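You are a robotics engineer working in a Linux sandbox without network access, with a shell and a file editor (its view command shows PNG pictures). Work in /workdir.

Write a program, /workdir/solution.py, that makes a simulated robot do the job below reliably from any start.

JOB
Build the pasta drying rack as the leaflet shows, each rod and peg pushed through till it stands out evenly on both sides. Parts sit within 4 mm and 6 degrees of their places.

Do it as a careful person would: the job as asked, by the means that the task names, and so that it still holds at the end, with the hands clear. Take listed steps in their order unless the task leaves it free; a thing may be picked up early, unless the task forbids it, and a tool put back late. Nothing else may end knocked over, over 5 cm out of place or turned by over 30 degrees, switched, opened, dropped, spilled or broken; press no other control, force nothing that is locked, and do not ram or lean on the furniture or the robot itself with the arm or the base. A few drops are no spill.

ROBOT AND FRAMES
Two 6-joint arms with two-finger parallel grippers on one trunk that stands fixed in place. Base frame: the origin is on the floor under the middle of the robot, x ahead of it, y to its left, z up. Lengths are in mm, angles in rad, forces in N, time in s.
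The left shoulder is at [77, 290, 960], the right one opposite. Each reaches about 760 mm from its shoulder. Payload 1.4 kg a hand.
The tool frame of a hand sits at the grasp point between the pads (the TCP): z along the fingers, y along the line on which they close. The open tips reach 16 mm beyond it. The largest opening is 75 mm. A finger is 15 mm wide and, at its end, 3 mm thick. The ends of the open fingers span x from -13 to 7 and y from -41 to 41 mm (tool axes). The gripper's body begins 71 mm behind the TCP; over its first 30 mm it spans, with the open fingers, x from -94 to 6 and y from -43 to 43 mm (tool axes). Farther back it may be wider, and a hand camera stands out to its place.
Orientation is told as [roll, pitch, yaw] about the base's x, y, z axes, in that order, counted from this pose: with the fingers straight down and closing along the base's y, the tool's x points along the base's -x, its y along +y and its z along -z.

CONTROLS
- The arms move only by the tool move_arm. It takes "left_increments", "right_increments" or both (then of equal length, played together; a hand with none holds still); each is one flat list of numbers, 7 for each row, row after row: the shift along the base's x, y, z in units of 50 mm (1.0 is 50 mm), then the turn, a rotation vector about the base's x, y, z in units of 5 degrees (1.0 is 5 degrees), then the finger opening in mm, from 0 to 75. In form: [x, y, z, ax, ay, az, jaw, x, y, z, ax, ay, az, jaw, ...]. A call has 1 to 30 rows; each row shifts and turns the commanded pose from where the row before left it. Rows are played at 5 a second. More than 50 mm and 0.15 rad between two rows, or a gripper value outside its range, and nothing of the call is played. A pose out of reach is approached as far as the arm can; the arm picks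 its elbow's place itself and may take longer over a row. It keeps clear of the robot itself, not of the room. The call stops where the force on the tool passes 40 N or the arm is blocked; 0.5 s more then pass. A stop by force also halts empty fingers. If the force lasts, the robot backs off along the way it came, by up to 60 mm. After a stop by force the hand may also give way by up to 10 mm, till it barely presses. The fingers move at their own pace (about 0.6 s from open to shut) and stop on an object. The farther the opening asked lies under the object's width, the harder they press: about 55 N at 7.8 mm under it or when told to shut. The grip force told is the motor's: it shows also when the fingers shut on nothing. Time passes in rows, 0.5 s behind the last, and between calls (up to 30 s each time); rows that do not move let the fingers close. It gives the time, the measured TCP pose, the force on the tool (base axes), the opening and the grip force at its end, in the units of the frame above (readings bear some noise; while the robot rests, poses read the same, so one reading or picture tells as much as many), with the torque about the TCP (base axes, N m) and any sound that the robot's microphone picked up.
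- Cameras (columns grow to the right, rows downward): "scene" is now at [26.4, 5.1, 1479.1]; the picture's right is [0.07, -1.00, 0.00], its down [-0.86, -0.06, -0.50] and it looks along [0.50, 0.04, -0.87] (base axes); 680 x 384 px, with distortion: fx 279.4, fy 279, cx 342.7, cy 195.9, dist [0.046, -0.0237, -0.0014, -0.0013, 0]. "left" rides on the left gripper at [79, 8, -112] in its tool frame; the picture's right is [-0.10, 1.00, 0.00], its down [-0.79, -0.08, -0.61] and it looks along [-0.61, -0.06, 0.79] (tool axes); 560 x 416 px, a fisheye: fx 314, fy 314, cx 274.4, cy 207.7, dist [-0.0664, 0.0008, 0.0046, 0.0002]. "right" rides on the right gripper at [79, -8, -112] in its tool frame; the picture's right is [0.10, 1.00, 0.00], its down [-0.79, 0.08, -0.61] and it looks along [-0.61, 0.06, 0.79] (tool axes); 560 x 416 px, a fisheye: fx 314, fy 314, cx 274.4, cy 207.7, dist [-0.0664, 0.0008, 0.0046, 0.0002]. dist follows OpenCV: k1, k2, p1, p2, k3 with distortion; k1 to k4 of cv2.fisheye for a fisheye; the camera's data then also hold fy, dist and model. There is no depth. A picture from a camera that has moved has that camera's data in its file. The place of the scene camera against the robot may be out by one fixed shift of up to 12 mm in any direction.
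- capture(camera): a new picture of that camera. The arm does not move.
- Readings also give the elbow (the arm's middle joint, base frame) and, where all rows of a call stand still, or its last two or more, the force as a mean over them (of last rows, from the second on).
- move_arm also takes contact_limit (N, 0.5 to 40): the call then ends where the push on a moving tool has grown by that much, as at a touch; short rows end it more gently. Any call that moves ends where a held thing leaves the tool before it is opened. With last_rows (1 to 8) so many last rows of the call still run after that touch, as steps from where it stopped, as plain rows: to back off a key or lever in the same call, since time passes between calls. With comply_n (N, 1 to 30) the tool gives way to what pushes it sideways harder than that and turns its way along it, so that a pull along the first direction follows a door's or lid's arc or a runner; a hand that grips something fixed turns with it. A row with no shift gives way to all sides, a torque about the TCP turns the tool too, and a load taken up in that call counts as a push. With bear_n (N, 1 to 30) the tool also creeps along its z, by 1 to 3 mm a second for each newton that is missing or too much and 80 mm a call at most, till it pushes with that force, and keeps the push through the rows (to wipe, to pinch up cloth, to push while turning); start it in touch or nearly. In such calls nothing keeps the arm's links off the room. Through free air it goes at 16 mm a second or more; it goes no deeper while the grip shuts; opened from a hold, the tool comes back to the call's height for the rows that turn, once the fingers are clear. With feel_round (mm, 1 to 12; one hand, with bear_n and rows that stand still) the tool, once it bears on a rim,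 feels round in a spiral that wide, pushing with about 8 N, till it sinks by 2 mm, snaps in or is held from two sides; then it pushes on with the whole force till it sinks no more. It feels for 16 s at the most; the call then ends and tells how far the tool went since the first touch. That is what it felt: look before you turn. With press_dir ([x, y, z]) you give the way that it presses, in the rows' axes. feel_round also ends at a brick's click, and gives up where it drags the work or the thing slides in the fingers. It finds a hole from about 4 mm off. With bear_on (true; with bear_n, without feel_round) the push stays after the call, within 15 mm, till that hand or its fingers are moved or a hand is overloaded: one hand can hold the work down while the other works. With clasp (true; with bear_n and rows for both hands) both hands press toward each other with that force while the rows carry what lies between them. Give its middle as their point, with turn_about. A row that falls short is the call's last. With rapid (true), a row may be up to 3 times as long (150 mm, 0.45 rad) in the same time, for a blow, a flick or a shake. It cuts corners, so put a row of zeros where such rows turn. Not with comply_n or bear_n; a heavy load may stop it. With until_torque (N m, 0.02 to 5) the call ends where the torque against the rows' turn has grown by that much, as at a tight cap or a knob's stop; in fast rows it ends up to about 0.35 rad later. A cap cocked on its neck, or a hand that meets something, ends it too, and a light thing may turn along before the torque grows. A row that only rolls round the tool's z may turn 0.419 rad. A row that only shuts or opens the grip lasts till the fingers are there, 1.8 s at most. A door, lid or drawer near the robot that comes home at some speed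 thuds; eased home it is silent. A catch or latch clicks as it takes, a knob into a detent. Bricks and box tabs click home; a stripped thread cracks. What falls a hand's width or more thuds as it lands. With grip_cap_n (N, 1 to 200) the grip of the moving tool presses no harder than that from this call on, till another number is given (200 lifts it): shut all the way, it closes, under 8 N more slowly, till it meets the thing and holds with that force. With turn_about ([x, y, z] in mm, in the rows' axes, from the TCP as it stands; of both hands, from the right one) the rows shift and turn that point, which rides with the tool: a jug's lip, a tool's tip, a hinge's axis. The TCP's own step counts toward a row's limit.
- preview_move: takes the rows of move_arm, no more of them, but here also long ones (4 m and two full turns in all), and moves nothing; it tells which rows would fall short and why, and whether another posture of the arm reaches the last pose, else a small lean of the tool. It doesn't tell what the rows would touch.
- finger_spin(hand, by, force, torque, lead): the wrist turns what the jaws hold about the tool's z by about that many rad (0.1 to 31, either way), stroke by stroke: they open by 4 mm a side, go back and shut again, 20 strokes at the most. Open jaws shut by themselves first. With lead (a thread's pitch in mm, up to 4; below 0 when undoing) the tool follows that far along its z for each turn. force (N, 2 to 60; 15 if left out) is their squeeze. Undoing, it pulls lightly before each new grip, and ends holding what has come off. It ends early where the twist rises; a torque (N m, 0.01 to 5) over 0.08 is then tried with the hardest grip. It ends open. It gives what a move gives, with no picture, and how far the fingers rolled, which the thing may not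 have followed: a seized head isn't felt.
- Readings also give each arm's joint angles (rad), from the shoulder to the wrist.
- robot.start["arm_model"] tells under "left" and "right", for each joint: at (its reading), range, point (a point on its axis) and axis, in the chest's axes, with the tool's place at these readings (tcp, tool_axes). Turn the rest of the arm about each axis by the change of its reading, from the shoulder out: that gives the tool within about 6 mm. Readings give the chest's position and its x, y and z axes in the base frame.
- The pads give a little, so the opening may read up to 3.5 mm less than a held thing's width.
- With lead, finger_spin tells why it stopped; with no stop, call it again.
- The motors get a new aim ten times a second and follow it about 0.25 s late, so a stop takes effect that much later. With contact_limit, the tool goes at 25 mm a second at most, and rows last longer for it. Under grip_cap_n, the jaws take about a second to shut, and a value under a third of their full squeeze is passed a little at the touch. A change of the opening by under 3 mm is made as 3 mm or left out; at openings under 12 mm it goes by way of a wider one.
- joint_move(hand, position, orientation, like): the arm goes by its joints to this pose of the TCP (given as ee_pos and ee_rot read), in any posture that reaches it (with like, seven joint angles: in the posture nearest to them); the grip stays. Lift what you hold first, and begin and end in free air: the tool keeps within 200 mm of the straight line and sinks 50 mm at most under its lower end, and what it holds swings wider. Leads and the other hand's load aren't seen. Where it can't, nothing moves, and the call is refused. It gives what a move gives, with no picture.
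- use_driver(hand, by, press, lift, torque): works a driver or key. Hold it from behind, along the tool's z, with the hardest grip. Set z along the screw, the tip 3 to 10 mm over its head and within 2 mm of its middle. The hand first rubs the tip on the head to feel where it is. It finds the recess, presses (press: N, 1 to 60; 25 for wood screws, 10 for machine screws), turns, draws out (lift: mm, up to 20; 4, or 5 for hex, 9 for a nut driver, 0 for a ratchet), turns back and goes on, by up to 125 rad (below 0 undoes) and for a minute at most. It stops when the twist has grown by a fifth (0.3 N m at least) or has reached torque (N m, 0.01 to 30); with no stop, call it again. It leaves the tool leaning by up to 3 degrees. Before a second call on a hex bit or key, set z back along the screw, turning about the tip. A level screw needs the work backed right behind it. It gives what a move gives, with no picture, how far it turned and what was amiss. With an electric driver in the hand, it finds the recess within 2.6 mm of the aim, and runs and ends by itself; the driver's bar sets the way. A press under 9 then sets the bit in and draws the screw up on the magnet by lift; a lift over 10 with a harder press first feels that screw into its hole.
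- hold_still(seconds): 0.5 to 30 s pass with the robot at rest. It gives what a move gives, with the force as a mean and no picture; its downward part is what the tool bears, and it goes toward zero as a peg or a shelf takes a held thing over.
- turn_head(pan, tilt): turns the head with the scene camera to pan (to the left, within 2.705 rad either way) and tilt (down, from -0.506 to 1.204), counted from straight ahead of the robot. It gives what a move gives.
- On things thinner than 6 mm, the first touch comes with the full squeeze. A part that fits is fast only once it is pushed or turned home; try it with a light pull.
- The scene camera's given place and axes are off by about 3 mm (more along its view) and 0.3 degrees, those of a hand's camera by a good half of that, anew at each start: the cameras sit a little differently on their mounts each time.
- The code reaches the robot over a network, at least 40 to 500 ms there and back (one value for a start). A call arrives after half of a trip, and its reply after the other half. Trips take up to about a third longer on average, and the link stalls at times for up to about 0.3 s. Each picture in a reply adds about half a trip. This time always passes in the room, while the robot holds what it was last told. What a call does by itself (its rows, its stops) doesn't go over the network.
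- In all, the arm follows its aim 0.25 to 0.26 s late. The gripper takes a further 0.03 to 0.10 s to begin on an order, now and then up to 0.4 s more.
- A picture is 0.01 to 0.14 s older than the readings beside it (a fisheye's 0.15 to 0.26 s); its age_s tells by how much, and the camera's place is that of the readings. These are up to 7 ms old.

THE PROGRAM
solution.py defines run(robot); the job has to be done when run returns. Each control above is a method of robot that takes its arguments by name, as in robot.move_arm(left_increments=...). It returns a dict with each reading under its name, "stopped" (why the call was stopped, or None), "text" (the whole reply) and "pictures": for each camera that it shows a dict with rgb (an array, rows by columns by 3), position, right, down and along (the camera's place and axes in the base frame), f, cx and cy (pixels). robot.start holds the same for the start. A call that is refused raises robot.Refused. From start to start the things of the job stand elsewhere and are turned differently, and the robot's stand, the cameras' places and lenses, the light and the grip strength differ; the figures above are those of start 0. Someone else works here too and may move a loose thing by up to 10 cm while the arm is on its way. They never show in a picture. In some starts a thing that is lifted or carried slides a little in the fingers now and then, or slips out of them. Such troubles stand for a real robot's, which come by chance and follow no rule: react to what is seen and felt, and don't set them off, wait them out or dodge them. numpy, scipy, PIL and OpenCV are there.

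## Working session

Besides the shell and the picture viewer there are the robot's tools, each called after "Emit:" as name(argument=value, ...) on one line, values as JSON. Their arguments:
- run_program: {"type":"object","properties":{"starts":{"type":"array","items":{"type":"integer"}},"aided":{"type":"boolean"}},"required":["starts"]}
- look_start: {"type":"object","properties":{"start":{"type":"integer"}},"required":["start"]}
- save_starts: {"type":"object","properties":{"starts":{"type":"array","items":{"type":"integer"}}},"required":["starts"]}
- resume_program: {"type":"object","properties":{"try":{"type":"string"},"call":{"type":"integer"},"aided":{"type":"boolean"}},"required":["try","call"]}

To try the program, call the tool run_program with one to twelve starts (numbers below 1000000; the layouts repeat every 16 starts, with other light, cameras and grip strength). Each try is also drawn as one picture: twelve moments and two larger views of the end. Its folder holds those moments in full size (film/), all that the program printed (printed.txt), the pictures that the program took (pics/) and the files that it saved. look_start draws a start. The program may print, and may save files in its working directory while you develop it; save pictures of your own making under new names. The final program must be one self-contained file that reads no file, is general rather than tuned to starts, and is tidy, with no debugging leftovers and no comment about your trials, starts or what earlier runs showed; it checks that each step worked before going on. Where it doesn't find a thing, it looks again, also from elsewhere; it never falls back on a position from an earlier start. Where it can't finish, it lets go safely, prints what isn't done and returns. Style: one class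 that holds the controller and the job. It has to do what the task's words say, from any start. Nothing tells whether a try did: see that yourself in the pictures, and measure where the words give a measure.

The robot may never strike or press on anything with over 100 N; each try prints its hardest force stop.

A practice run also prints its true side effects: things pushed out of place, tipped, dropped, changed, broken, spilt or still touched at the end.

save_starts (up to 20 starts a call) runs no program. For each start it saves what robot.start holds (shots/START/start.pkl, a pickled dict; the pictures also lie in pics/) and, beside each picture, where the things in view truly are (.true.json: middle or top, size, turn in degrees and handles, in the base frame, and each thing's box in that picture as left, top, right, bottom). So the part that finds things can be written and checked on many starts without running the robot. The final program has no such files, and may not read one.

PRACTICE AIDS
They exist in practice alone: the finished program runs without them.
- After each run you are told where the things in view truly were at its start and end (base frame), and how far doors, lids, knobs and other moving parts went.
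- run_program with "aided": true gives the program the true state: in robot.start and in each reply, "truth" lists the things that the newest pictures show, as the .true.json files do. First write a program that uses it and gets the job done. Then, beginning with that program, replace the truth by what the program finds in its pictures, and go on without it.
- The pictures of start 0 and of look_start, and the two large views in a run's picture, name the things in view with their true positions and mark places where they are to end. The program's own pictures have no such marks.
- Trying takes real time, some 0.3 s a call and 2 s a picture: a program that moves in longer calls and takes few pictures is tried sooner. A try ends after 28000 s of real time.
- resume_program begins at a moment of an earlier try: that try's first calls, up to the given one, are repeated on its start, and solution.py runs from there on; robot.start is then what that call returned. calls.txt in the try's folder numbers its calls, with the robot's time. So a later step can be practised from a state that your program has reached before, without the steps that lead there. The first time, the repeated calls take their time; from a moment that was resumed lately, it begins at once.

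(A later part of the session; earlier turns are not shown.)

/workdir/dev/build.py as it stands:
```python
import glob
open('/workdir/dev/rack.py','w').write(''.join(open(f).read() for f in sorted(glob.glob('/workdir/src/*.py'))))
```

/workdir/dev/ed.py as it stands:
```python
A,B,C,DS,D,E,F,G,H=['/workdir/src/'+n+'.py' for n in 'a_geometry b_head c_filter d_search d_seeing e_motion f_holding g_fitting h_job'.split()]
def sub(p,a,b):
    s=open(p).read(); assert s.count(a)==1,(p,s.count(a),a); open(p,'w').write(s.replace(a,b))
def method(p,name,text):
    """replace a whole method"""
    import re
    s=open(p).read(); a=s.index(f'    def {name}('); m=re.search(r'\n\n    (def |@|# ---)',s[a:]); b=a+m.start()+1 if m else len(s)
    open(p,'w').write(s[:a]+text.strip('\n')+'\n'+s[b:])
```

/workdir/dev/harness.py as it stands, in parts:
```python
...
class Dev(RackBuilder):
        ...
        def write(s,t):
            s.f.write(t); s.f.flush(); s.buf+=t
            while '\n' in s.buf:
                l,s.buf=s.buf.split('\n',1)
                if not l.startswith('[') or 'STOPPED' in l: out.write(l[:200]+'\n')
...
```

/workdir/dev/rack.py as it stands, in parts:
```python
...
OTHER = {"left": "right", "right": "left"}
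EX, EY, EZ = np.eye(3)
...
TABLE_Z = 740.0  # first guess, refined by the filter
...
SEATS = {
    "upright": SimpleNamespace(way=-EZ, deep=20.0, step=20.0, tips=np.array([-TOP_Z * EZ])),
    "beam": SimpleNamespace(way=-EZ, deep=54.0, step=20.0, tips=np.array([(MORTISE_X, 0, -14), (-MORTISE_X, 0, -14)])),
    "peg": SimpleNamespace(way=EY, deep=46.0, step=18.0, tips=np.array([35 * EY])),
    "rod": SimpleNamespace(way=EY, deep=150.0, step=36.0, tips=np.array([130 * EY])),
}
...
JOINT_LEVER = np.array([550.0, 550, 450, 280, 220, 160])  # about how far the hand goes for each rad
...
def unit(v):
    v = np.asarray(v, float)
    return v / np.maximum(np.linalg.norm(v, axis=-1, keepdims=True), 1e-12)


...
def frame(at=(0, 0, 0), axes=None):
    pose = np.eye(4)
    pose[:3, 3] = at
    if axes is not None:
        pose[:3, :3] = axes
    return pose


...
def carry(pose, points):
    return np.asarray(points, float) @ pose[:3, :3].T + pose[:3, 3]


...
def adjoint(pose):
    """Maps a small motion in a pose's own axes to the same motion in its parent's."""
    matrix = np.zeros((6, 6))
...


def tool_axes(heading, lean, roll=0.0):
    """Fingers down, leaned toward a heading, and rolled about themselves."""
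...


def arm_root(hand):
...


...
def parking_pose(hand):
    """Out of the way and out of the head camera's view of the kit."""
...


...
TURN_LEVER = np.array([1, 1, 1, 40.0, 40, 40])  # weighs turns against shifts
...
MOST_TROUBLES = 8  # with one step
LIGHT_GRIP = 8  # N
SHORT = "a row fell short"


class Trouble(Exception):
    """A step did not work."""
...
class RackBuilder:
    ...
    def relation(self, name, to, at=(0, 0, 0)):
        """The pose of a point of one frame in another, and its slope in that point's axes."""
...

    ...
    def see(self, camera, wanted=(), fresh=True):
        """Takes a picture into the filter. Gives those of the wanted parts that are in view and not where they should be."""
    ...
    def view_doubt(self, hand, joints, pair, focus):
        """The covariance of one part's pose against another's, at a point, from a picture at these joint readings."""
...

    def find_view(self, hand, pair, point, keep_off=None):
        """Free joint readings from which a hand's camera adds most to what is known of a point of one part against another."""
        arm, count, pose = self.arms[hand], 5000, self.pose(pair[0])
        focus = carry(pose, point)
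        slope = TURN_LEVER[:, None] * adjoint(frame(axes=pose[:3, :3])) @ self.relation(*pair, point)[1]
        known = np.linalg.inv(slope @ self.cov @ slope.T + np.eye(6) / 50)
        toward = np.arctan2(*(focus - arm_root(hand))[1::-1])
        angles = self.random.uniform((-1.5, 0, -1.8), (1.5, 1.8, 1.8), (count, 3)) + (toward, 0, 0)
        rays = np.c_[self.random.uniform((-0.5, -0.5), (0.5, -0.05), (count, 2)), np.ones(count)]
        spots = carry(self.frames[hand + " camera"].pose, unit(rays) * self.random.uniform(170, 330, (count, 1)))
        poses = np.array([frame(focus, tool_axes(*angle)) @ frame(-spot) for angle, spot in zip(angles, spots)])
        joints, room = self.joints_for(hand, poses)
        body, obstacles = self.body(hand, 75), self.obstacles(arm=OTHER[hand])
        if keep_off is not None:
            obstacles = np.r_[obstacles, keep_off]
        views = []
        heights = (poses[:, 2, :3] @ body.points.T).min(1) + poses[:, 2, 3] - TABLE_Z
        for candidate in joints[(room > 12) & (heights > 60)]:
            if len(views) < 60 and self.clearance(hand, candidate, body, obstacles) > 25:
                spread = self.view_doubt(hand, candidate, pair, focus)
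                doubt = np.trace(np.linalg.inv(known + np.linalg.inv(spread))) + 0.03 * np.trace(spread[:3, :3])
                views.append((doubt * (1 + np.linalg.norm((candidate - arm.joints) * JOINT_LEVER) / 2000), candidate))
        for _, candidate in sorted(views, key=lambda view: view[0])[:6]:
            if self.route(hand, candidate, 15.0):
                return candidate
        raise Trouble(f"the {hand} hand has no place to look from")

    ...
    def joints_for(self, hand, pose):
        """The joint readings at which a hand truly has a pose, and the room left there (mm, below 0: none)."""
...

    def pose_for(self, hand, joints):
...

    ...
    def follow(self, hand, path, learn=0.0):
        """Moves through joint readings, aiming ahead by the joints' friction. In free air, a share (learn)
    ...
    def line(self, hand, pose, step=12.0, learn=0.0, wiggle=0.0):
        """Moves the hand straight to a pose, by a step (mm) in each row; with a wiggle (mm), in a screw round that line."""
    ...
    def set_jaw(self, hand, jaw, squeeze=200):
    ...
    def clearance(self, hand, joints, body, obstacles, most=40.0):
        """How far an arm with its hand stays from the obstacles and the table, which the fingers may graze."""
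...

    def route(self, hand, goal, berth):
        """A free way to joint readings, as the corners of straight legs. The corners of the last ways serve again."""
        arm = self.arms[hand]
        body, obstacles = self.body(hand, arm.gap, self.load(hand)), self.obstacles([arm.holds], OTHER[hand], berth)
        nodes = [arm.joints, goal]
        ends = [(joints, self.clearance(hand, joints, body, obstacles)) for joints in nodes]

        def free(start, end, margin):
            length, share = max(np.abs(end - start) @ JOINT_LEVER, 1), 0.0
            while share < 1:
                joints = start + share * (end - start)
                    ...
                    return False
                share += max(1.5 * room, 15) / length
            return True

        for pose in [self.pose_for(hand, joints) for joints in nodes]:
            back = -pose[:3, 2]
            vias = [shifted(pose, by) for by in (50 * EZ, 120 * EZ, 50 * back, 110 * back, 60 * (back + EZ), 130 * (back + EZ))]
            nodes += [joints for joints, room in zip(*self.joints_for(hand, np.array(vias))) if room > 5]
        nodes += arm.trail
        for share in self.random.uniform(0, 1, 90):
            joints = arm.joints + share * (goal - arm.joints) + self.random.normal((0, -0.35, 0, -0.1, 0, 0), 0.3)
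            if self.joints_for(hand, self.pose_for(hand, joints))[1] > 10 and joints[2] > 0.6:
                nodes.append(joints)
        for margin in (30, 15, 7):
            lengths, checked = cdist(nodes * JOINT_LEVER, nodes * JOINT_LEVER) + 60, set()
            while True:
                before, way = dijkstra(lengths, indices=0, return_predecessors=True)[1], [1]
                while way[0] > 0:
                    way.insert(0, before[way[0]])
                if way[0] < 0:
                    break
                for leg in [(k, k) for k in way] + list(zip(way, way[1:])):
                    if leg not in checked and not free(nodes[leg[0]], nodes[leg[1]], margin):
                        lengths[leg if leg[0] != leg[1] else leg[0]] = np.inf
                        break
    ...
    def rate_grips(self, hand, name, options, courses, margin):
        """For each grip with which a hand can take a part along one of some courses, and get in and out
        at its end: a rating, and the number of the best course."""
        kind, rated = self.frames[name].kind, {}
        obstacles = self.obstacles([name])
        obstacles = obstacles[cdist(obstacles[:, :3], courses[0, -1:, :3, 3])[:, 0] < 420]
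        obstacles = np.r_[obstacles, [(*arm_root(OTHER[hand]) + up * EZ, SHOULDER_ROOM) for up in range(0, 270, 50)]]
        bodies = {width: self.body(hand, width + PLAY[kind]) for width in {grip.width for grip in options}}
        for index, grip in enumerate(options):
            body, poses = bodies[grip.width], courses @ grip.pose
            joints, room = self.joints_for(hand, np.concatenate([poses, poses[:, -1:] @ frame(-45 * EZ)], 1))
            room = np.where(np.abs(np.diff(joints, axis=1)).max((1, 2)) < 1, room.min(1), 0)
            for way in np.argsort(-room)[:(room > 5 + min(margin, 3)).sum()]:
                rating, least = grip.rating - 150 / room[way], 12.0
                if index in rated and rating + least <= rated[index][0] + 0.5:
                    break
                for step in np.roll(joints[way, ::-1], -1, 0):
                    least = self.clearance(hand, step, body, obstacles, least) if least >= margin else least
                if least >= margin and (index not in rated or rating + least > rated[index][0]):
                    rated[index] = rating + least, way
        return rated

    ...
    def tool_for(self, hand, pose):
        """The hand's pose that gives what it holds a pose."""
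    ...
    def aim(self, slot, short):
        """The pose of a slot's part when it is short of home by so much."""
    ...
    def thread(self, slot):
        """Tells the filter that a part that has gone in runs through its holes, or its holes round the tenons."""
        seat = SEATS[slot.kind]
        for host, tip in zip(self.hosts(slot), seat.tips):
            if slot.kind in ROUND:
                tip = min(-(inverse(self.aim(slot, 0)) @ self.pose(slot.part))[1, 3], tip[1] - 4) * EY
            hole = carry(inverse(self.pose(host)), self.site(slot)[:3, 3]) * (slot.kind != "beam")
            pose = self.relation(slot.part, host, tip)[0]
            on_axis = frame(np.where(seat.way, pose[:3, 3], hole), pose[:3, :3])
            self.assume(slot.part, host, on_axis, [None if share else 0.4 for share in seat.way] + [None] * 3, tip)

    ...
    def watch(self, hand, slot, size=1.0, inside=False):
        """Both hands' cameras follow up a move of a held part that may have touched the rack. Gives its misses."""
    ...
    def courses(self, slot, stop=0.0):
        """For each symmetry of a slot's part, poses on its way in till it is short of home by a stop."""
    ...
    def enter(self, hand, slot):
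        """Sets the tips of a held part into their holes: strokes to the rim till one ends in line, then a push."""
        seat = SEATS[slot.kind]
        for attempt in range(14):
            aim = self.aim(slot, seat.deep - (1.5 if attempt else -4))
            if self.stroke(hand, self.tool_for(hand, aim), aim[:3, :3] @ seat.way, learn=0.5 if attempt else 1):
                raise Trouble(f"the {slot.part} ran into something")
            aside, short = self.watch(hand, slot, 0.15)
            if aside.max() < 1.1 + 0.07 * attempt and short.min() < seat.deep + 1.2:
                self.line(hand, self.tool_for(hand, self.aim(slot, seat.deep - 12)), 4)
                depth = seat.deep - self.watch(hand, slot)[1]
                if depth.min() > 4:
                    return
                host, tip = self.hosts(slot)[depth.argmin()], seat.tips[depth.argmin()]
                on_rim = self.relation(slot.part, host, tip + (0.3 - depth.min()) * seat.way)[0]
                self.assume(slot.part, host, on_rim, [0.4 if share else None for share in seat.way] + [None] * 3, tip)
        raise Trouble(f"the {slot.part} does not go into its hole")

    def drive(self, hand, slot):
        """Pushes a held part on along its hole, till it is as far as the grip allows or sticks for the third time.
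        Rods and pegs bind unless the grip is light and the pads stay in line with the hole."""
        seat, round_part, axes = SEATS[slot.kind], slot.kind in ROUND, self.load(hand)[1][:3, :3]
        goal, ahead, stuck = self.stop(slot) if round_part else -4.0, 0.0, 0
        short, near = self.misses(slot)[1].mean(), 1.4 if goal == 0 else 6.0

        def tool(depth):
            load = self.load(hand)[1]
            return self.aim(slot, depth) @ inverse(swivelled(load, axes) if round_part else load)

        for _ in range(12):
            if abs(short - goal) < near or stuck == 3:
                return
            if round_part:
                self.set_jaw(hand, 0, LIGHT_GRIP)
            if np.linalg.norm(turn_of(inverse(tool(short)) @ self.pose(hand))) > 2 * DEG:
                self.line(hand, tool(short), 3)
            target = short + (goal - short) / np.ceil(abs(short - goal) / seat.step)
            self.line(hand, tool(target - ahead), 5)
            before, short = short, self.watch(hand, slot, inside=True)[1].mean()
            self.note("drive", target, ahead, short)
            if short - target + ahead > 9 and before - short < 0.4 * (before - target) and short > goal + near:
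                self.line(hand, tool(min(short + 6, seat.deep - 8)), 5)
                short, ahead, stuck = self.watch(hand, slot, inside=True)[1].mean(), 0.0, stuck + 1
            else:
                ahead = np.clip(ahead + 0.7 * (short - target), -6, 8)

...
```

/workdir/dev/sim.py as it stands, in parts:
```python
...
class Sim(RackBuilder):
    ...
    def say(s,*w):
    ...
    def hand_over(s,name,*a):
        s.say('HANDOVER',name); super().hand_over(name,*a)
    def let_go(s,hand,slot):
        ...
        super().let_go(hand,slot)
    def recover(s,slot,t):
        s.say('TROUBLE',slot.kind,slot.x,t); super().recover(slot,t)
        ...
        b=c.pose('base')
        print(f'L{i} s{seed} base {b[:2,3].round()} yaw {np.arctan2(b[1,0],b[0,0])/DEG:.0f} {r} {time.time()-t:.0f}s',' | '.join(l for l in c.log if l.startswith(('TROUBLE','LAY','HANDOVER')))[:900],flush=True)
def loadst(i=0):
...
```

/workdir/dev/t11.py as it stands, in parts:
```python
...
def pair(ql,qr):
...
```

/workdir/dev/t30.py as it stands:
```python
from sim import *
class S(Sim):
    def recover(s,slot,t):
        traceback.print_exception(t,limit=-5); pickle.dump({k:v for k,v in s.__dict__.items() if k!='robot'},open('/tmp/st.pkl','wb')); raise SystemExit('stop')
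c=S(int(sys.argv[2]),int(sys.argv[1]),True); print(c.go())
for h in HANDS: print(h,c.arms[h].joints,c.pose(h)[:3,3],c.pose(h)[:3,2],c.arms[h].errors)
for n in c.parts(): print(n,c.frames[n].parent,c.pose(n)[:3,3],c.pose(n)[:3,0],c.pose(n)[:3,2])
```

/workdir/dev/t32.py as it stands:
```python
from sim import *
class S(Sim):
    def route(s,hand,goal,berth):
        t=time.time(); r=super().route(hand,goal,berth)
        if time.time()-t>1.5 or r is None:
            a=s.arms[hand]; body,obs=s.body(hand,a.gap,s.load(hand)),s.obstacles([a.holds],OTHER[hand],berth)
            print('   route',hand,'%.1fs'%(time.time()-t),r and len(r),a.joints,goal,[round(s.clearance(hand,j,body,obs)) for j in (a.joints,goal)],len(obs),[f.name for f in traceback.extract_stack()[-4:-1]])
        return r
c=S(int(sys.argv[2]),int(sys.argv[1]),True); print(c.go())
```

Emit:
resume_program(try="028_start38", call=54)

```text
start 38: the program ran to its end; ended at 489 s after 275 calls; force stops 0; side effects: stendi post is still touched; picture: runs/032_start38/film.png
truly, at the start (base frame, mm): rack base middle [557.0, -41.0, 751.0], turned 104.0 degrees; top beam middle [509.0, 122.0, 754.0], turned -81.0 degrees; upright middle [528.0, 214.0, 751.0], turned 5.0 degrees; locking peg middle [639.0, -253.0, 761.0], turned -97.0 degrees; upright middle [544.0, 313.0, 751.0], turned -11.0 degrees; locking peg middle [678.0, -257.0, 761.0], turned -97.0 degrees; drying rod middle [416.0, -336.0, 762.0], turned -92.0 degrees; drying rod middle [454.0, -337.0, 762.0], turned -92.0 degrees; drying rod middle [492.0, -339.0, 762.0], turned -92.0 degrees; drying rod middle [529.0, -340.0, 762.0], turned -92.0 degrees; drying rod middle [567.0, -341.0, 762.0], turned -92.0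 degrees; rod rest middle [492.0, -339.0, 751.0], turned -92.0 degrees
truly, at the end (base frame, mm): rack base middle [545.0, -44.0, 751.0], turned 107.0 degrees; top beam middle [509.0, 122.0, 754.0], turned -81.0 degrees; upright middle [650.0, -9.0, 884.0], turned -73.0 degrees; locking peg middle [639.0, -253.0, 761.0], turned -97.0 degrees; upright middle [544.0, 313.0, 751.0], turned -11.0 degrees; locking peg middle [678.0, -257.0, 761.0], turned -97.0 degrees; drying rod middle [416.0, -336.0, 762.0], turned -92.0 degrees; drying rod middle [454.0, -337.0, 762.0], turned -92.0 degrees; drying rod middle [492.0, -339.0, 762.0], turned -92.0 degrees; drying rod middle [529.0, -340.0, 762.0], turned -92.0 degrees; drying rod middle [567.0, -341.0, 762.0], turned -92.0 degrees; leaflet middle [887.0, -80.0, 873.0], turned -105.0 degrees; peg rest middle [659.0, -255.0, 750.0], turned -97.0 degrees; rod rest middle [492.0, -339.0, 751.0], turned -92.0 degrees
int 4 at its end (1 is at the shoulder); short by 10.0 mm and 0.017 rad)
[274] TEXT right hand out of reach, approached as far as the arm can: row 5 (row 5: joint 4 at its end (1 is at the shoulder); short by 11.0 mm and 0.0 rad)
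PUSH 5 [5.25] [5.5]
[277] TEXT right hand out of reach, approached as far as the arm can: row 2, 3 (row 2: joint 4 at its end (1 is at the shoulder); short by 0.0 mm and 0.0 rad)
  moved [1.  1.1 1.2] cmd-read [0. 0. 0.] then [0.1 0.1 0. ] [-4.2, -1.4, -1.2]
  F [-2.3, -1.4, 0.9] (array([1.77]), array([6.55])) base [549.33 -44.45 748.79] 435.8
[281] TEXT right hand out of reach, approached as far as the arm can: row 1 (row 1: joint 4 at its end (1 is at the shoulder); short by 10.0 mm and 0.035 rad)
    out (array([2.35]), array([6.62]))
[284] TEXT right hand out of reach, approached as far as the arm can: row 1 (row 1: joint 4 at its end (1 is at the shoulder); short by 5.0 mm and 0.017 rad)
    out (array([1.9]), array([6.94]))
[287] TEXT right hand out of reach, approached as far as the arm can: row 2 (row 2: joint 4 at its end (1 is at the shoulder); short by 4.0 mm and 0.017 rad)
    out (array([2.6]), array([7.11]))
[290] TEXT right hand out of reach, approached as far as the arm can: row 2 (row 2: joint 4 at its end (1 is at the shoulder); short by 3.0 mm and 0.017 rad) / stops so far: 1 / stopped in row 3 (right hand): the arm was blocked; the commanded pose is now the measured one
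[290] STOPPED move_arm stopped in row 3 (right hand): the arm was blocked; the commanded pose is now the measured one
    out (array([3.08]), array([4.79]))
[293] TEXT stops so far: 1
    out (array([2.83]), array([6.85]))
[296] TEXT stops so far: 1
    out (array([2.75]), array([11.62]))
[299] TEXT stops so far: 1
    out (array([0.76]), array([17.99]))
[302] TEXT stops so far: 1
    out (array([1.31]), array([27.96]))
[305] TEXT stops so far: 1
[308] TEXT stops so far: 1
[311] TEXT stops so far: 1
[314] TEXT stops so far: 1
[317] TEXT stops so far: 1
[320] TEXT stops so far: 1
PUSH 6 [1.78] [23.89]
[323] TEXT right hand out of reach, approached as far as the arm can: row 3 (row 3: joint 4 at its end (1 is at the shoulder); short by 0.0 mm and 0.0 rad) / stops so far: 1
[324] TEXT stops so far: 1
  moved [ 1.1  0.  -0.3] cmd-read [ 1.23 -0.68 -5.55] then [0. 0. 0.] [-2.4, -1.3, 1.9]
  F [-2.8, -1.4, 1.9] (array([6.74]), array([23.8])) base [548.92 -43.87 748.82] 486.2
[327] TEXT stops so far: 1
    out (array([0.85]), array([24.2]))
real 282 s
```

```bash
cd /workdir; head -30 runs/032_start38/printed.txt | cut -c1-200
```

```text
PUSH 0 [1.43] [19.92]
[59] TEXT the right tool went since the first touch: [-1.3, 2.1, -17.2]
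  moved [  2.2   1.2 -22.5] cmd-read [ -2.19  -0.52 -11.6 ] then [0.  0.1 0. ] [-0.3, -1.2, 4.6]
  F [-0.5, -0.1, 4.8] (array([2.76]), array([-1.89])) base [558.11 -40.52 750.7 ] 165.1
    out (array([1.25]), array([0.24]))
    out (array([2.84]), array([0.52]))
    out (array([1.37]), array([-0.13]))
    out (array([0.61]), array([0.56]))
    out (array([0.76]), array([0.71]))
    out (array([0.95]), array([0.95]))
    out (array([1.1]), array([3.16]))
    out (array([0.99]), array([9.46]))
PUSH 1 [1.73] [20.03]
[99] TEXT the right tool went since the first touch: [-1.6, 1.8, -0.3]
  moved [-0.3  5.2 -3.6] cmd-read [ -0.72  -1.46 -11.28] then [-0.1  0.   0. ] [2.1, 0.8, 5.1]
  F [1.2, 0.2, 5.2] (array([15.34]), array([21.78])) base [557.   -41.98 750.17] 223.1
    out (array([14.58]), array([22.12]))
    out (array([8.22]), array([21.09]))
    out (array([4.72]), array([22.51]))
    out (array([5.98]), array([23.]))
    out (array([6.07]), array([23.85]))
    out (array([6.74]), array([23.65]))
    out (array([7.12]), array([23.88]))
    out (array([7.32]), array([24.]))
PUSH 2 [2.19] [19.01]
[139] TEXT the right tool went since the first touch: [-0.6, -1.0, 0.0]
  moved [ -0.8   0.5 -19. ] cmd-read [ 0.95  0.09 -3.18] then [0. 0. 0.] [5.4, 1.4, 4.7]
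  F [5.6, 1.8, 5.0] (array([1.23]), array([0.75])) base [557.36 -42.21 749.85] 283.7
[143] TEXT right hand out of reach, approached as far as the arm can: row 1 (row 1: joint 4 at its end (1 is at the shoulder); short by 4.0 mm and 0.052 rad)
    out (array([1.27]), array([0.79]))
```

```bash
cd /workdir/dev && python - <<'EOF'
from ed import *
sub(G,'''        seat = SEATS[slot.kind]
        for attempt in range(14):
''','''        seat, wiggle = SEATS[slot.kind], 0.0
        for attempt in range(18):
''')
sub(G,'''            if aside.max() < 1.1 + 0.07 * attempt and short.min() < seat.deep + 1.2:
                self.line(hand, self.tool_for(hand, self.aim(slot, seat.deep - 12)), 4)
                depth = seat.deep - self.watch(hand, slot)[1]
''','''            if aside.max() < 1.1 + 0.05 * attempt and short.min() < seat.deep + 1.2:
                self.line(hand, self.tool_for(hand, self.aim(slot, seat.deep - 12 - 2 * wiggle)), 4 - 2 * wiggle, wiggle=wiggle)
                depth, wiggle = seat.deep - self.watch(hand, slot)[1], WIGGLE
''')
sub(G,"            self.line(hand, tool(target - ahead), 5)\n","            self.line(hand, tool(target - ahead), 2 if stuck else 5, wiggle=WIGGLE if stuck else 0)\n")
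sub(A,"LIGHT_GRIP = 8  # N\n","LIGHT_GRIP = 8  # N\nWIGGLE = 1.3  # frees a part that sticks\n")

# routes: a budget of legs
sub(E,'''    def route(self, hand, goal, berth):
        """A free way to joint readings, as the corners of straight legs. The corners of the last ways serve again."""
''','''    def route(self, hand, goal, berth, effort=1):
        """A free way to joint readings, as the corners of straight legs. The corners of the last ways serve again."""
''')
sub(E,'''        for margin in (30, 15, 7):
            lengths, checked = cdist(nodes * JOINT_LEVER, nodes * JOINT_LEVER) + 60, set()
            while True:
''','''        for margin, tries in ((30, 100), (15, 400), (7, 600)):
            lengths, checked = cdist(nodes * JOINT_LEVER, nodes * JOINT_LEVER) + 60, set()
            lengths[np.ix_(known, known)] /= 2
            for _ in range(int(effort * tries)):
''')
sub(E,'''        nodes += arm.trail
''','''        known = [0, 1, *range(len(nodes), len(nodes) + len(arm.trail))]
        nodes += arm.trail
''')
sub(E,'''            lengths[np.ix_(known, known)] /= 2
''','')
sub(E,'''        known = [0, 1, *range(len(nodes), len(nodes) + len(arm.trail))]
''','')
method(E,'travel','''
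    def travel(self, hand, pose, legs=None, make_room=True):
        """Takes a hand to a pose by a free way, with a wider berth for the other arm if the robot holds it back.
        If there is none, the other hand makes room, unless it holds something."""
        arm, goal, other = self.arms[hand], self.joints_for(hand, pose)[0], OTHER[hand]
        for attempt in range(6):
            if np.abs(goal - arm.joints).max() < (0.08 if attempt else 0.02):
                return
            may_move = make_room and not self.arms[other].holds
            legs = legs or self.route(hand, goal, 15.0 + 12 * attempt, 0.5 if may_move else 2)
            if may_move and (legs is None or attempt > 1):
                self.travel(other, parking_pose(other), make_room=False)
                return self.travel(hand, pose, make_room=False)
            if legs is None:
                raise Trouble(f"no free way for the {hand} hand")
            path = []
            for start, end in zip(legs, legs[1:]):
                count = 2 + int(np.linalg.norm((end - start) * JOINT_LEVER) / 28)
                path += [start + (end - start) * (1 - np.cos(np.pi * (k + 1) / count)) / 2 for k in range(count)]
            if self.follow(hand, path, 0.6) not in (None, SHORT):
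                raise Trouble(f"the {hand} arm was stopped on its way")
            legs = None
        raise Trouble(f"the {hand} arm did not get to its goal")
''')
method(D,'find_view','''
    def rate_views(self, hand, pair, point, keep_off, distances):
        """Free joint readings from which a hand's camera adds to what is known of a point of one part against another,
        the best first."""
        arm, count, pose = self.arms[hand], 5000, self.pose(pair[0])
        focus = carry(pose, point)
        slope = TURN_LEVER[:, None] * adjoint(frame(axes=pose[:3, :3])) @ self.relation(*pair, point)[1]
        known = np.linalg.inv(slope @ self.cov @ slope.T + np.eye(6) / 50)
        toward = np.arctan2(*(focus - arm_root(hand))[1::-1])
        angles = self.random.uniform((-1.5, 0, -1.8), (1.5, 1.8, 1.8), (count, 3)) + (toward, 0, 0)
        rays = np.c_[self.random.uniform((-0.5, -0.5), (0.5, -0.05), (count, 2)), np.ones(count)]
        spots = carry(self.frames[hand + " camera"].pose, unit(rays) * self.random.uniform(*distances, (count, 1)))
        poses = np.array([frame(focus, tool_axes(*angle)) @ frame(-spot) for angle, spot in zip(angles, spots)])
        joints, room = self.joints_for(hand, poses)
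        body, obstacles, views = self.body(hand, 75), np.r_[self.obstacles(arm=OTHER[hand]), keep_off], []
        heights = (poses[:, 2, :3] @ body.points.T).min(1) + poses[:, 2, 3] - TABLE_Z
        for candidate in joints[(room > 12) & (heights > 60)]:
            if len(views) < 60 and self.clearance(hand, candidate, body, obstacles) > 25:
                spread = self.view_doubt(hand, candidate, pair, focus)
                doubt = np.trace(np.linalg.inv(known + np.linalg.inv(spread))) + 0.03 * np.trace(spread[:3, :3])
                views.append((doubt * (1 + np.linalg.norm((candidate - arm.joints) * JOINT_LEVER) / 2000), candidate))
        return [candidate for _, candidate in sorted(views, key=lambda view: view[0])]
''')
method(D,'look','''
    def look(self, hand, pair, point=(0, 0, 0), keep_off=np.zeros((0, 4))):
        """A free hand looks at a point of one part against another from the best place that it can get to, near or far,
        or else from its parking place. Gives the parts not found."""
        views = (view for distances in ((170, 330), (330, 480))
                 for view in self.rate_views(hand, pair, point, keep_off, distances)[:12])
        legs = next(filter(None, (self.route(hand, view, 15.0, 0.2) for view in views)), None)
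        self.travel(hand, self.pose_for(hand, legs[-1]) if legs else parking_pose(hand), legs)
        self.set_jaw(hand, 75)
        return self.see(hand, pair)
''')
sub(F,'''                rating, least = grip.rating - 150 / room[way], 12.0
''','''                across = (courses[way, -1, 1, 3] - carry(poses[way, -1], -170 * EZ)[1]) * np.sign(arm_root(hand)[1])
                rating, least = grip.rating - 150 / room[way] - max(across, 0) / 25, 12.0
''')
sub(F,'''                if index in rated and rating + least <= rated[index][0] + 0.5:
                    break
''','''                if index in rated and rating + least <= rated[index][0] + 0.5:
                    continue
''')
sub(F,'''        at its end: a rating, and the number of the best course."""''','''        at its end: a rating, and the number of the best course. A wrist on the other arm's side rates low."""''')
s=open('t32.py').read().replace("def route(s,hand,goal,berth):","def route(s,hand,goal,berth,effort=1):").replace("super().route(hand,goal,berth)","super().route(hand,goal,berth,effort)").replace("[-4:-1]","[-5:-1]")
open('t32.py','w').write(s)
EOF
python build.py;  export OMP_NUM_THREADS=1 OPENBLAS_NUM_THREADS=1; timeout 300 python -u t32.py 0 1 | cut -c1-220
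```

```text
   0 grasp left upright 0 36 [-0. 10. -8.] [ 0.   -0.97  0.26]
   1 HANDOVER upright 0
   1 grasp right upright 0 22 [ 4.  0. 52.] [-0.87 -0.   -0.5 ]Traceback (most recent call last):
  File "<stdin>", line 15, in <module>
  File "/workdir/dev/ed.py", line 3, in sub
    s=open(p).read(); assert s.count(a)==1,(p,s.count(a),a); open(p,'w').write(s.replace(a,b))
                             ^^^^^^^^^^^^^
AssertionError: ('/workdir/src/a_geometry.py', 0, 'LIGHT_GRIP = 8  # N\n')
Traceback (most recent call last):
  File "/workdir/dev/t32.py", line 9, in <module>
    c=S(int(sys.argv[2]),int(sys.argv[1]),True); print(c.go())
                                                       ~~~~^^
  File "/workdir/dev/sim.py", line 51, in go
    s.park(*HANDS); s.work_off(FIRST_SLACK)
                    ~~~~~~~~~~^^^^^^^^^^^^^
  File "/workdir/dev/rack.py", line 1796, in work_off
    self.fill(slot, slack[slot.kind])
    ~~~~~~~~~^^^^^^^^^^^^^^^^^^^^^^^^
  File "/workdir/dev/rack.py", line 1685, in fill
    self.enter(hand, slot)
    ~~~~~~~~~~^^^^^^^^^^^^
  File "/workdir/dev/rack.py", line 1620, in enter
    depth, wiggle = seat.deep - self.watch(hand, slot)[1], WIGGLE
                                                           ^^^^^^
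NameError: name 'WIGGLE' is not defined
```

```bash
cd /workdir/dev && grep -n "LIGHT_GRIP = " ../src/*.py && python - <<'EOF'
from ed import *
sub(B,"LIGHT_GRIP = 8  # N\n","LIGHT_GRIP = 8  # N\nWIGGLE = 1.3  # frees a part that sticks\n")
sub(E,"    def route(self, hand, goal, berth):","    def route(self, hand, goal, berth, effort):")
sub(E,'''        for margin in (30, 15, 7):
            lengths, checked = cdist(nodes * JOINT_LEVER, nodes * JOINT_LEVER) + 60, set()
            while True:
''','''        for margin, tries in ((30, 100), (15, 400), (7, 600)):
            lengths, checked = cdist(nodes * JOINT_LEVER, nodes * JOINT_LEVER) + 60, set()
            for _ in range(int(effort * tries)):
''')
method(E,'travel','''
    def travel(self, hand, pose, legs=None, make_room=True):
        """Takes a hand to a pose by a free way, with a wider berth for the other arm if the robot holds it back.
        If there is none, the other hand makes room, unless it holds something."""
        arm, goal, other = self.arms[hand], self.joints_for(hand, pose)[0], OTHER[hand]
        may_move = make_room and not self.arms[other].holds
        for attempt in range(6):
            if np.abs(goal - arm.joints).max() < (0.08 if attempt else 0.02):
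                return
            legs = legs or self.route(hand, goal, 15.0 + 12 * attempt, 0.5 if may_move else 2)
            if may_move and (legs is None or attempt > 1):
                self.travel(other, parking_pose(other), make_room=False)
                return self.travel(hand, pose, make_room=False)
            if legs is None:
                raise Trouble(f"no free way for the {hand} hand")
            path = []
            for start, end in zip(legs, legs[1:]):
                count = 2 + int(np.linalg.norm((end - start) * JOINT_LEVER) / 28)
                path += [start + (end - start) * (1 - np.cos(np.pi * (k + 1) / count)) / 2 for k in range(count)]
            if self.follow(hand, path, 0.6) not in (None, SHORT):
                raise Trouble(f"the {hand} arm was stopped on its way")
            legs = None
        raise Trouble(f"the {hand} arm did not get to its goal")
''')
method(D,'find_view','''
    def rate_views(self, hand, pair, point, keep_off, distances):
        """Free joint readings from which a hand's camera adds to what is known of a point of one part against another,
        the best first."""
        arm, count, pose = self.arms[hand], 5000, self.pose(pair[0])
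        focus = carry(pose, point)
        slope = TURN_LEVER[:, None] * adjoint(frame(axes=pose[:3, :3])) @ self.relation(*pair, point)[1]
        known = np.linalg.inv(slope @ self.cov @ slope.T + np.eye(6) / 50)
        toward = np.arctan2(*(focus - arm_root(hand))[1::-1])
        angles = self.random.uniform((-1.5, 0, -1.8), (1.5, 1.8, 1.8), (count, 3)) + (toward, 0, 0)
        rays = np.c_[self.random.uniform((-0.5, -0.5), (0.5, -0.05), (count, 2)), np.ones(count)]
        spots = carry(self.frames[hand + " camera"].pose, unit(rays) * self.random.uniform(*distances, (count, 1)))
        poses = np.array([frame(focus, tool_axes(*angle)) @ frame(-spot) for angle, spot in zip(angles, spots)])
        joints, room = self.joints_for(hand, poses)
        body, obstacles, views = self.body(hand, 75), np.r_[self.obstacles(arm=OTHER[hand]), keep_off], []
        heights = (poses[:, 2, :3] @ body.points.T).min(1) + poses[:, 2, 3] - TABLE_Z
        for candidate in joints[(room > 12) & (heights > 60)]:
            if len(views) < 60 and self.clearance(hand, candidate, body, obstacles) > 25:
                spread = self.view_doubt(hand, candidate, pair, focus)
                doubt = np.trace(np.linalg.inv(known + np.linalg.inv(spread))) + 0.03 * np.trace(spread[:3, :3])
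                views.append((doubt * (1 + np.linalg.norm((candidate - arm.joints) * JOINT_LEVER) / 2000), candidate))
        return [candidate for _, candidate in sorted(views, key=lambda view: view[0])]
''')
method(D,'look','''
    def look(self, hand, pair, point=(0, 0, 0), keep_off=np.zeros((0, 4))):
        """A free hand looks at a point of one part against another from the best place that it can get to, near or far,
        or else from its parking place. Gives the parts not found."""
        views = (view for distances in ((170, 330), (330, 480))
                 for view in self.rate_views(hand, pair, point, keep_off, distances)[:12])
        legs = next(filter(None, (self.route(hand, view, 15.0, 0.2) for view in views)), None)
        self.travel(hand, self.pose_for(hand, legs[-1]) if legs else parking_pose(hand), legs)
        self.set_jaw(hand, 75)
        return self.see(hand, pair)
''')
sub(F,'''                rating, least = grip.rating - 150 / room[way], 12.0
''','''                across = (courses[way, -1, 1, 3] - carry(poses[way, -1], -170 * EZ)[1]) * np.sign(arm_root(hand)[1])
                rating, least = grip.rating - 150 / room[way] - max(across, 0) / 25, 12.0
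''')
sub(F,'''                if index in rated and rating + least <= rated[index][0] + 0.5:
                    break
''','''                if index in rated and rating + least <= rated[index][0] + 0.5:
                    continue
''')
sub(F,'''        at its end: a rating, and the number of the best course."""''','''        at its end: a rating, and the number of the best course. A wrist on the other arm's side rates low."""''')
s=open('t32.py').read().replace("def route(s,hand,goal,berth):","def route(s,hand,goal,berth,effort):").replace("super().route(hand,goal,berth)","super().route(hand,goal,berth,effort)").replace("[-4:-1]","[-5:-1]")
open('t32.py','w').write(s)
EOF
python build.py;  export OMP_NUM_THREADS=1 OPENBLAS_NUM_THREADS=1; timeout 300 python -u t32.py 0 1 | cut -c1-220
```

```text
../src/b_head.py:18:LIGHT_GRIP = 8  # N
   0 grasp left upright 0 36 [-0. 10. -8.] [ 0.   -0.97  0.26]
   1 HANDOVER upright 0
   1 grasp right upright 0 22 [ 4.  0. 52.] [-0.87 -0.   -0.5 ]
   2 done upright 0
   3 grasp left upright 1 36 [-0. 10. -8.] [ 0.   -0.97  0.26]
   3 HANDOVER upright 1
   3 grasp right upright 1 36 [ 0. 11. 56.] [-0.   -0.87 -0.5 ]
   5 done upright 1
   6 grasp right beam 40 [-31.  -0.   8.] [ 0.64  0.   -0.77]
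  10 done beam
  13 grasp right peg 0 10 [-0. -6. 10.] [ 0.    0.34 -0.94]
  17 grasp right peg 0 10 [ -0. -34.   9.] [ 0.    0.17 -0.98]
  19 done peg 0
  21 grasp right peg 1 10 [ 0.  0. 10.] [-0.   -0.34 -0.94]
   route left 2.3s 4 [ 0.66  0.05  1.6   1.29 -0.08  0.54] [-1.43  0.2   2.32 -0.57  1.25  0.92] [40, 31] 7488 ['take_up_watch', 'sight', 'look', '<genexpr>']
  29 grasp right peg 1 10 [  0. -29.  10.] [-0.   -0.34 -0.94]
  32 done peg 1
  34 grasp right rod 0 12 [  -0. -107.    8.] [ 0.    0.26 -0.97]
  36 done rod 0
  38 grasp right rod 1 12 [  -0. -107.    8.] [ 0.    0.26 -0.97]
  40 done rod 1
  41 grasp right rod 2 12 [  -0. -107.    8.] [ 0.    0.26 -0.97]
  44 done rod 2
  46 grasp right rod 3 12 [  -0. -107.    8.] [ 0.    0.26 -0.97]
  48 done rod 3
  50 grasp right rod 4 12 [  -0. -107.    8.] [ 0.    0.26 -0.97]
  52 done rod 4
  52 done peg 0
  52 done peg 1
  52 done rod 0
  52 done rod 1
  52 done rod 2
  52 done rod 3
  52 done rod 4
ok
```

```bash
cd /workdir/dev && python - <<'EOF'
s=open('sim.py').read()
s=s.replace("    def recover(s,slot,t):","""    def rate_views(s,hand,pair,point,keep,dist):
        v=super().rate_views(hand,pair,point,keep,dist)
        if dist[0]>300: s.say('FARVIEW',hand,pair[0],len(v))
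        return v
    def recover(s,slot,t):""").replace("('TROUBLE','LAY','HANDOVER')","('TROUBLE','LAY','HANDOVER','FAR')").replace("s.say('HANDOVER',name)","s.say('HANDOVER',name[:2])")
open('sim.py','w').write(s)
EOF
export OMP_NUM_THREADS=1 OPENBLAS_NUM_THREADS=1; python sim.py 0 > /tmp/s0.txt 2>&1; cut -c1-600 /tmp/s0.txt
```

```text
Still running in the background as job /tmp/bash_jobs.1000/f597d0845aa3 (pid 6035).
```

```bash
cut -c1-600 /tmp/s0.txt
```

```text
L0 s0 base [559.  46.] yaw -5 FAIL no hand can take the upright 1 to its place 7s TROUBLE upright 112.0 no hand can take the upright 1 to its place | TROUBLE upright 112.0 no hand can take the upright 1 to its place | TROUBLE upright 112.0 no hand can take the upright 1 to its place | TROUBLE upright 112.0 no hand can take the upright 1 to its place | LAY upright 1 | TROUBLE upright 112.0 no hand can take the upright 1 to its place | TROUBLE upright 112.0 no hand can take the upright 1 to its place | TROUBLE upright 112.0 no hand can take the upright 1 to its place | TROUBLE upright 112.0 no h
L1 s0 base [ 517. -121.] yaw -14 ok 54s HANDOVER up | HANDOVER up
L2 s0 base [409. -81.] yaw 4 ok 63s 
L3 s0 base [421.  91.] yaw -23 ok 77s HANDOVER up | HANDOVER up
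L4 s0 base [479.  59.] yaw 12 ok 61s HANDOVER up
L5 s0 base [450. -25.] yaw 20 ok 64s HANDOVER be
L6 s0 base [557. -41.] yaw 14 ok 54s HANDOVER up | HANDOVER up
L7 s0 base [507. -36.] yaw -13 ok 54s TROUBLE upright 112.0 no hand can take the upright 0 to its place | TROUBLE upright 112.0 no hand can take the upright 0 to its place | TROUBLE upright 112.0 no hand can take the upright 0 to its place | TROUBLE upright 112.0 no hand can take the upright 0 to its place | LAY upright 0 | HANDOVER up
L8 s0 base [ 546. -106.] yaw -8 ok 53s HANDOVER up | HANDOVER up
L9 s0 base [560. -60.] yaw -5 ok 61s HANDOVER up | HANDOVER up | HANDOVER be
L10 s0 base [ 550. -123.] yaw -4 ok 56s HANDOVER up | HANDOVER up
L11 s0 base [518.  61.] yaw 4 ok 68s TROUBLE upright 112.0 no hand can take the upright 0 to its place | TROUBLE upright 112.0 no hand can take the upright 0 to its place | TROUBLE upright 112.0 no hand can take the upright 0 to its place | TROUBLE upright 112.0 no hand can take the upright 0 to its place | LAY upright 0 | TROUBLE upright 112.0 no hand can take the upright 0 to its place | TROUBLE upright 112.0 no hand can take the upright 0 to its place | TROUBLE upright 112.0 no hand can take the upright 0 to its place | TROUBLE upright 112.0 no hand can take the upright 0 to its place | LAY
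L12 s0 base [444. -52.] yaw 18 ok 56s HANDOVER up
L13 s0 base [582. -12.] yaw -2 ok 53s HANDOVER up | HANDOVER up | HANDOVER be
L14 s0 base [428.  59.] yaw -4 ok 69s HANDOVER up
L15 s0 base [546.  90.] yaw -4 ok 66s TROUBLE upright 112.0 no hand can take the upright 0 to its place | TROUBLE upright 112.0 no hand can take the upright 0 to its place | TROUBLE upright 112.0 no hand can take the upright 0 to its place | TROUBLE upright 112.0 no hand can take the upright 0 to its place | LAY upright 0 | HANDOVER up | HANDOVER up
```

```bash
cd /workdir/dev && export OMP_NUM_THREADS=1 OPENBLAS_NUM_THREADS=1; for L in 0 7; do python t30.py 0 $L 2>&1 | grep -i "grasp\|trouble"; python t33.py $L; done
```

```text
    raise Trouble(f"no hand can take the {name} to its place")
rack.Trouble: no hand can take the upright 1 to its place
   0 grasp left upright 1 36 [-0. 10. -8.] [ 0.   -0.97  0.26]
Trouble: no hand can take the upright 1 to its place.
grip [ 0.   10.58 -9.81] [ 0.   -0.23 -0.97] [ 0.   -0.97  0.23] self 9.999999999999979
[-0.08 -0.97  0.23] [ -84.5   -90.78  -98.02 -122.3 ] [-0.12  1.88  0.22 -1.99 -1.37 -1.44] [np.float64(-8.2), np.float64(-12.1), np.float64(-15.8), np.float64(-20.5)]
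[0.08 0.97 0.23] [-267.32 -270.74 -274.94 -301.28] [-0.65  1.76  0.22 -3.18  0.93  2.74] [np.float64(-2.7), np.float64(-7.5), np.float64(-12.2), np.float64(-14.8)]
left 19
   22 [-5. -0. -6.] [ 0.26  0.   -0.97] [-0.97 -0.   -0.26] [15.4  1. ]
   22 [-5.  0. 24.] [ 0.26  0.   -0.97] [-0.97 -0.   -0.26] [14.5  1. ]
   22 [ 3.  0. -4.] [ 0.26  0.   -0.97] [-0.97 -0.   -0.26] [13.5  1. ]
   22 [-5.  0. 49.] [ 0.26  0.   -0.97] [-0.97 -0.   -0.26] [13.4  1. ]
   22 [-4. -0. -8.] [ 0.5   0.   -0.87] [-0.87 -0.   -0.5 ] [13.3  1. ]
   22 [-6.  0. 50.] [ 0.  0. -1.] [-1.  0.  0.] [13.  1.]
   22 [ 3.  0. 26.] [ 0.26  0.   -0.97] [-0.97 -0.   -0.26] [12.6  1. ]
   22 [ -4.  -0. -38.] [ 0.5   0.   -0.87] [-0.87 -0.   -0.5 ] [12.4  1. ]
   22 [-4.  0. 22.] [ 0.5   0.   -0.87] [-0.87 -0.   -0.5 ] [12.  1.]
   22 [ 4.  0. -3.] [ 0.5   0.   -0.87] [-0.87 -0.   -0.5 ] [11.6  1. ]
   22 [ 3.  0. 51.] [ 0.26  0.   -0.97] [-0.97 -0.   -0.26] [11.6  1. ]
   22 [ 2.  0. 50.] [ 0.  0. -1.] [-1.  0.  0.] [10.9  1. ]
right 8
   22 [-6.  0. 50.] [ 0.  0. -1.] [-1.  0.  0.] [11.4  1. ]
   22 [-5. -0. -6.] [ 0.26  0.   -0.97] [-0.97 -0.   -0.26] [10.6  1. ]
   22 [ 2.  0. 50.] [ 0.  0. -1.] [-1.  0.  0.] [9.8 1. ]
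   22 [ 3.  0. -4.] [ 0.26  0.   -0.97] [-0.97 -0.   -0.26] [9.6 1. ]
   22 [-5.  0. 24.] [ 0.26  0.   -0.97] [-0.97 -0.   -0.26] [8.5 1. ]
   22 [ 3.  0. 26.] [ 0.26  0.   -0.97] [-0.97 -0.   -0.26] [8. 1.]
   22 [ 3.  0. 51.] [ 0.26  0.   -0.97] [-0.97 -0.   -0.26] [5.5 1. ]
   22 [-5.  0. 49.] [ 0.26  0.   -0.97] [-0.97 -0.   -0.26] [5.2 1. ]
    raise Trouble(f"no hand can take the {name} to its place")
rack.Trouble: no hand can take the upright 0 to its place
   0 grasp left upright 0 36 [ 0.  9. 25.] [ 0. -1.  0.]
Trouble: no hand can take the upright 0 to its place.
grip [-0.    8.89 24.72] [ 0.   -0.04 -1.  ] [ 0.   -1.    0.04] self 9.999999999999996
[-0.22 -0.97  0.04] [ -0.86  -0.91  -0.97 -57.68] [-0.29  1.61  0.41 -0.89 -1.54 -0.41] [np.float64(24.6), np.float64(21.1), np.float64(12.1), np.float64(-5.1)]
[0.22 0.97 0.04] [-258.38 -258.67 -259.76 -285.83] [-0.8   1.63  0.24  2.88  0.92  3.02] [np.float64(15.5), np.float64(11.6), np.float64(6.7), np.float64(7.0)]
left 22
   22 [-5. -0. -6.] [ 0.26  0.   -0.97] [-0.97 -0.   -0.26] [15.5  1. ]
   22 [-5.  0. 24.] [ 0.26  0.   -0.97] [-0.97 -0.   -0.26] [14.7  1. ]
   22 [-4. -0. -8.] [ 0.5   0.   -0.87] [-0.87 -0.   -0.5 ] [13.7  1. ]
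   22 [ 3.  0. -4.] [ 0.26  0.   -0.97] [-0.97 -0.   -0.26] [13.6  1. ]
   22 [-5.  0. 49.] [ 0.26  0.   -0.97] [-0.97 -0.   -0.26] [13.6  1. ]
   22 [-6.  0. 25.] [ 0.  0. -1.] [-1.  0.  0.] [13.3  1. ]
   22 [-6.  0. 50.] [ 0.  0. -1.] [-1.  0.  0.] [12.8  1. ]
   22 [ 3.  0. 26.] [ 0.26  0.   -0.97] [-0.97 -0.   -0.26] [12.8  1. ]
   22 [ -4.  -0. -38.] [ 0.5   0.   -0.87] [-0.87 -0.   -0.5 ] [12.7  1. ]
   22 [-4.  0. 22.] [ 0.5   0.   -0.87] [-0.87 -0.   -0.5 ] [12.5  1. ]
   22 [ 4.  0. -3.] [ 0.5   0.   -0.87] [-0.87 -0.   -0.5 ] [11.9  1. ]
   22 [ 3.  0. 51.] [ 0.26  0.   -0.97] [-0.97 -0.   -0.26] [11.7  1. ]
right 53
   22 [-5. -0. -6.] [ 0.26  0.   -0.97] [-0.97 -0.   -0.26] [14.1  1. ]
   22 [-5.  0. 24.] [ 0.26  0.   -0.97] [-0.97 -0.   -0.26] [13.3  1. ]
   36 [ 0.  1. -5.] [ 0.    0.26 -0.97] [-0.   -0.97 -0.26] [13.1  1. ]
   22 [-4. -0. -8.] [ 0.5   0.   -0.87] [-0.87 -0.   -0.5 ] [13.  1.]
   22 [-5.  0. 49.] [ 0.26  0.   -0.97] [-0.97 -0.   -0.26] [12.3  1. ]
   36 [ 0.  1. 25.] [ 0.    0.26 -0.97] [-0.   -0.97 -0.26] [12.3  1. ]
   22 [-4.  0. 22.] [ 0.5   0.   -0.87] [-0.87 -0.   -0.5 ] [12.  1.]
   22 [ 3.  0. -4.] [ 0.26  0.   -0.97] [-0.97 -0.   -0.26] [12.  1.]
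   22 [ -4.  -0. -38.] [ 0.5   0.   -0.87] [-0.87 -0.   -0.5 ] [12.  1.]
   22 [-6.  0. 50.] [ 0.  0. -1.] [-1.  0.  0.] [11.5  1. ]
   36 [ 0.  1. 50.] [ 0.    0.26 -0.97] [-0.   -0.97 -0.26] [11.3  1. ]
   22 [ 3.  0. 26.] [ 0.26  0.   -0.97] [-0.97 -0.   -0.26] [11.2  1. ]
```

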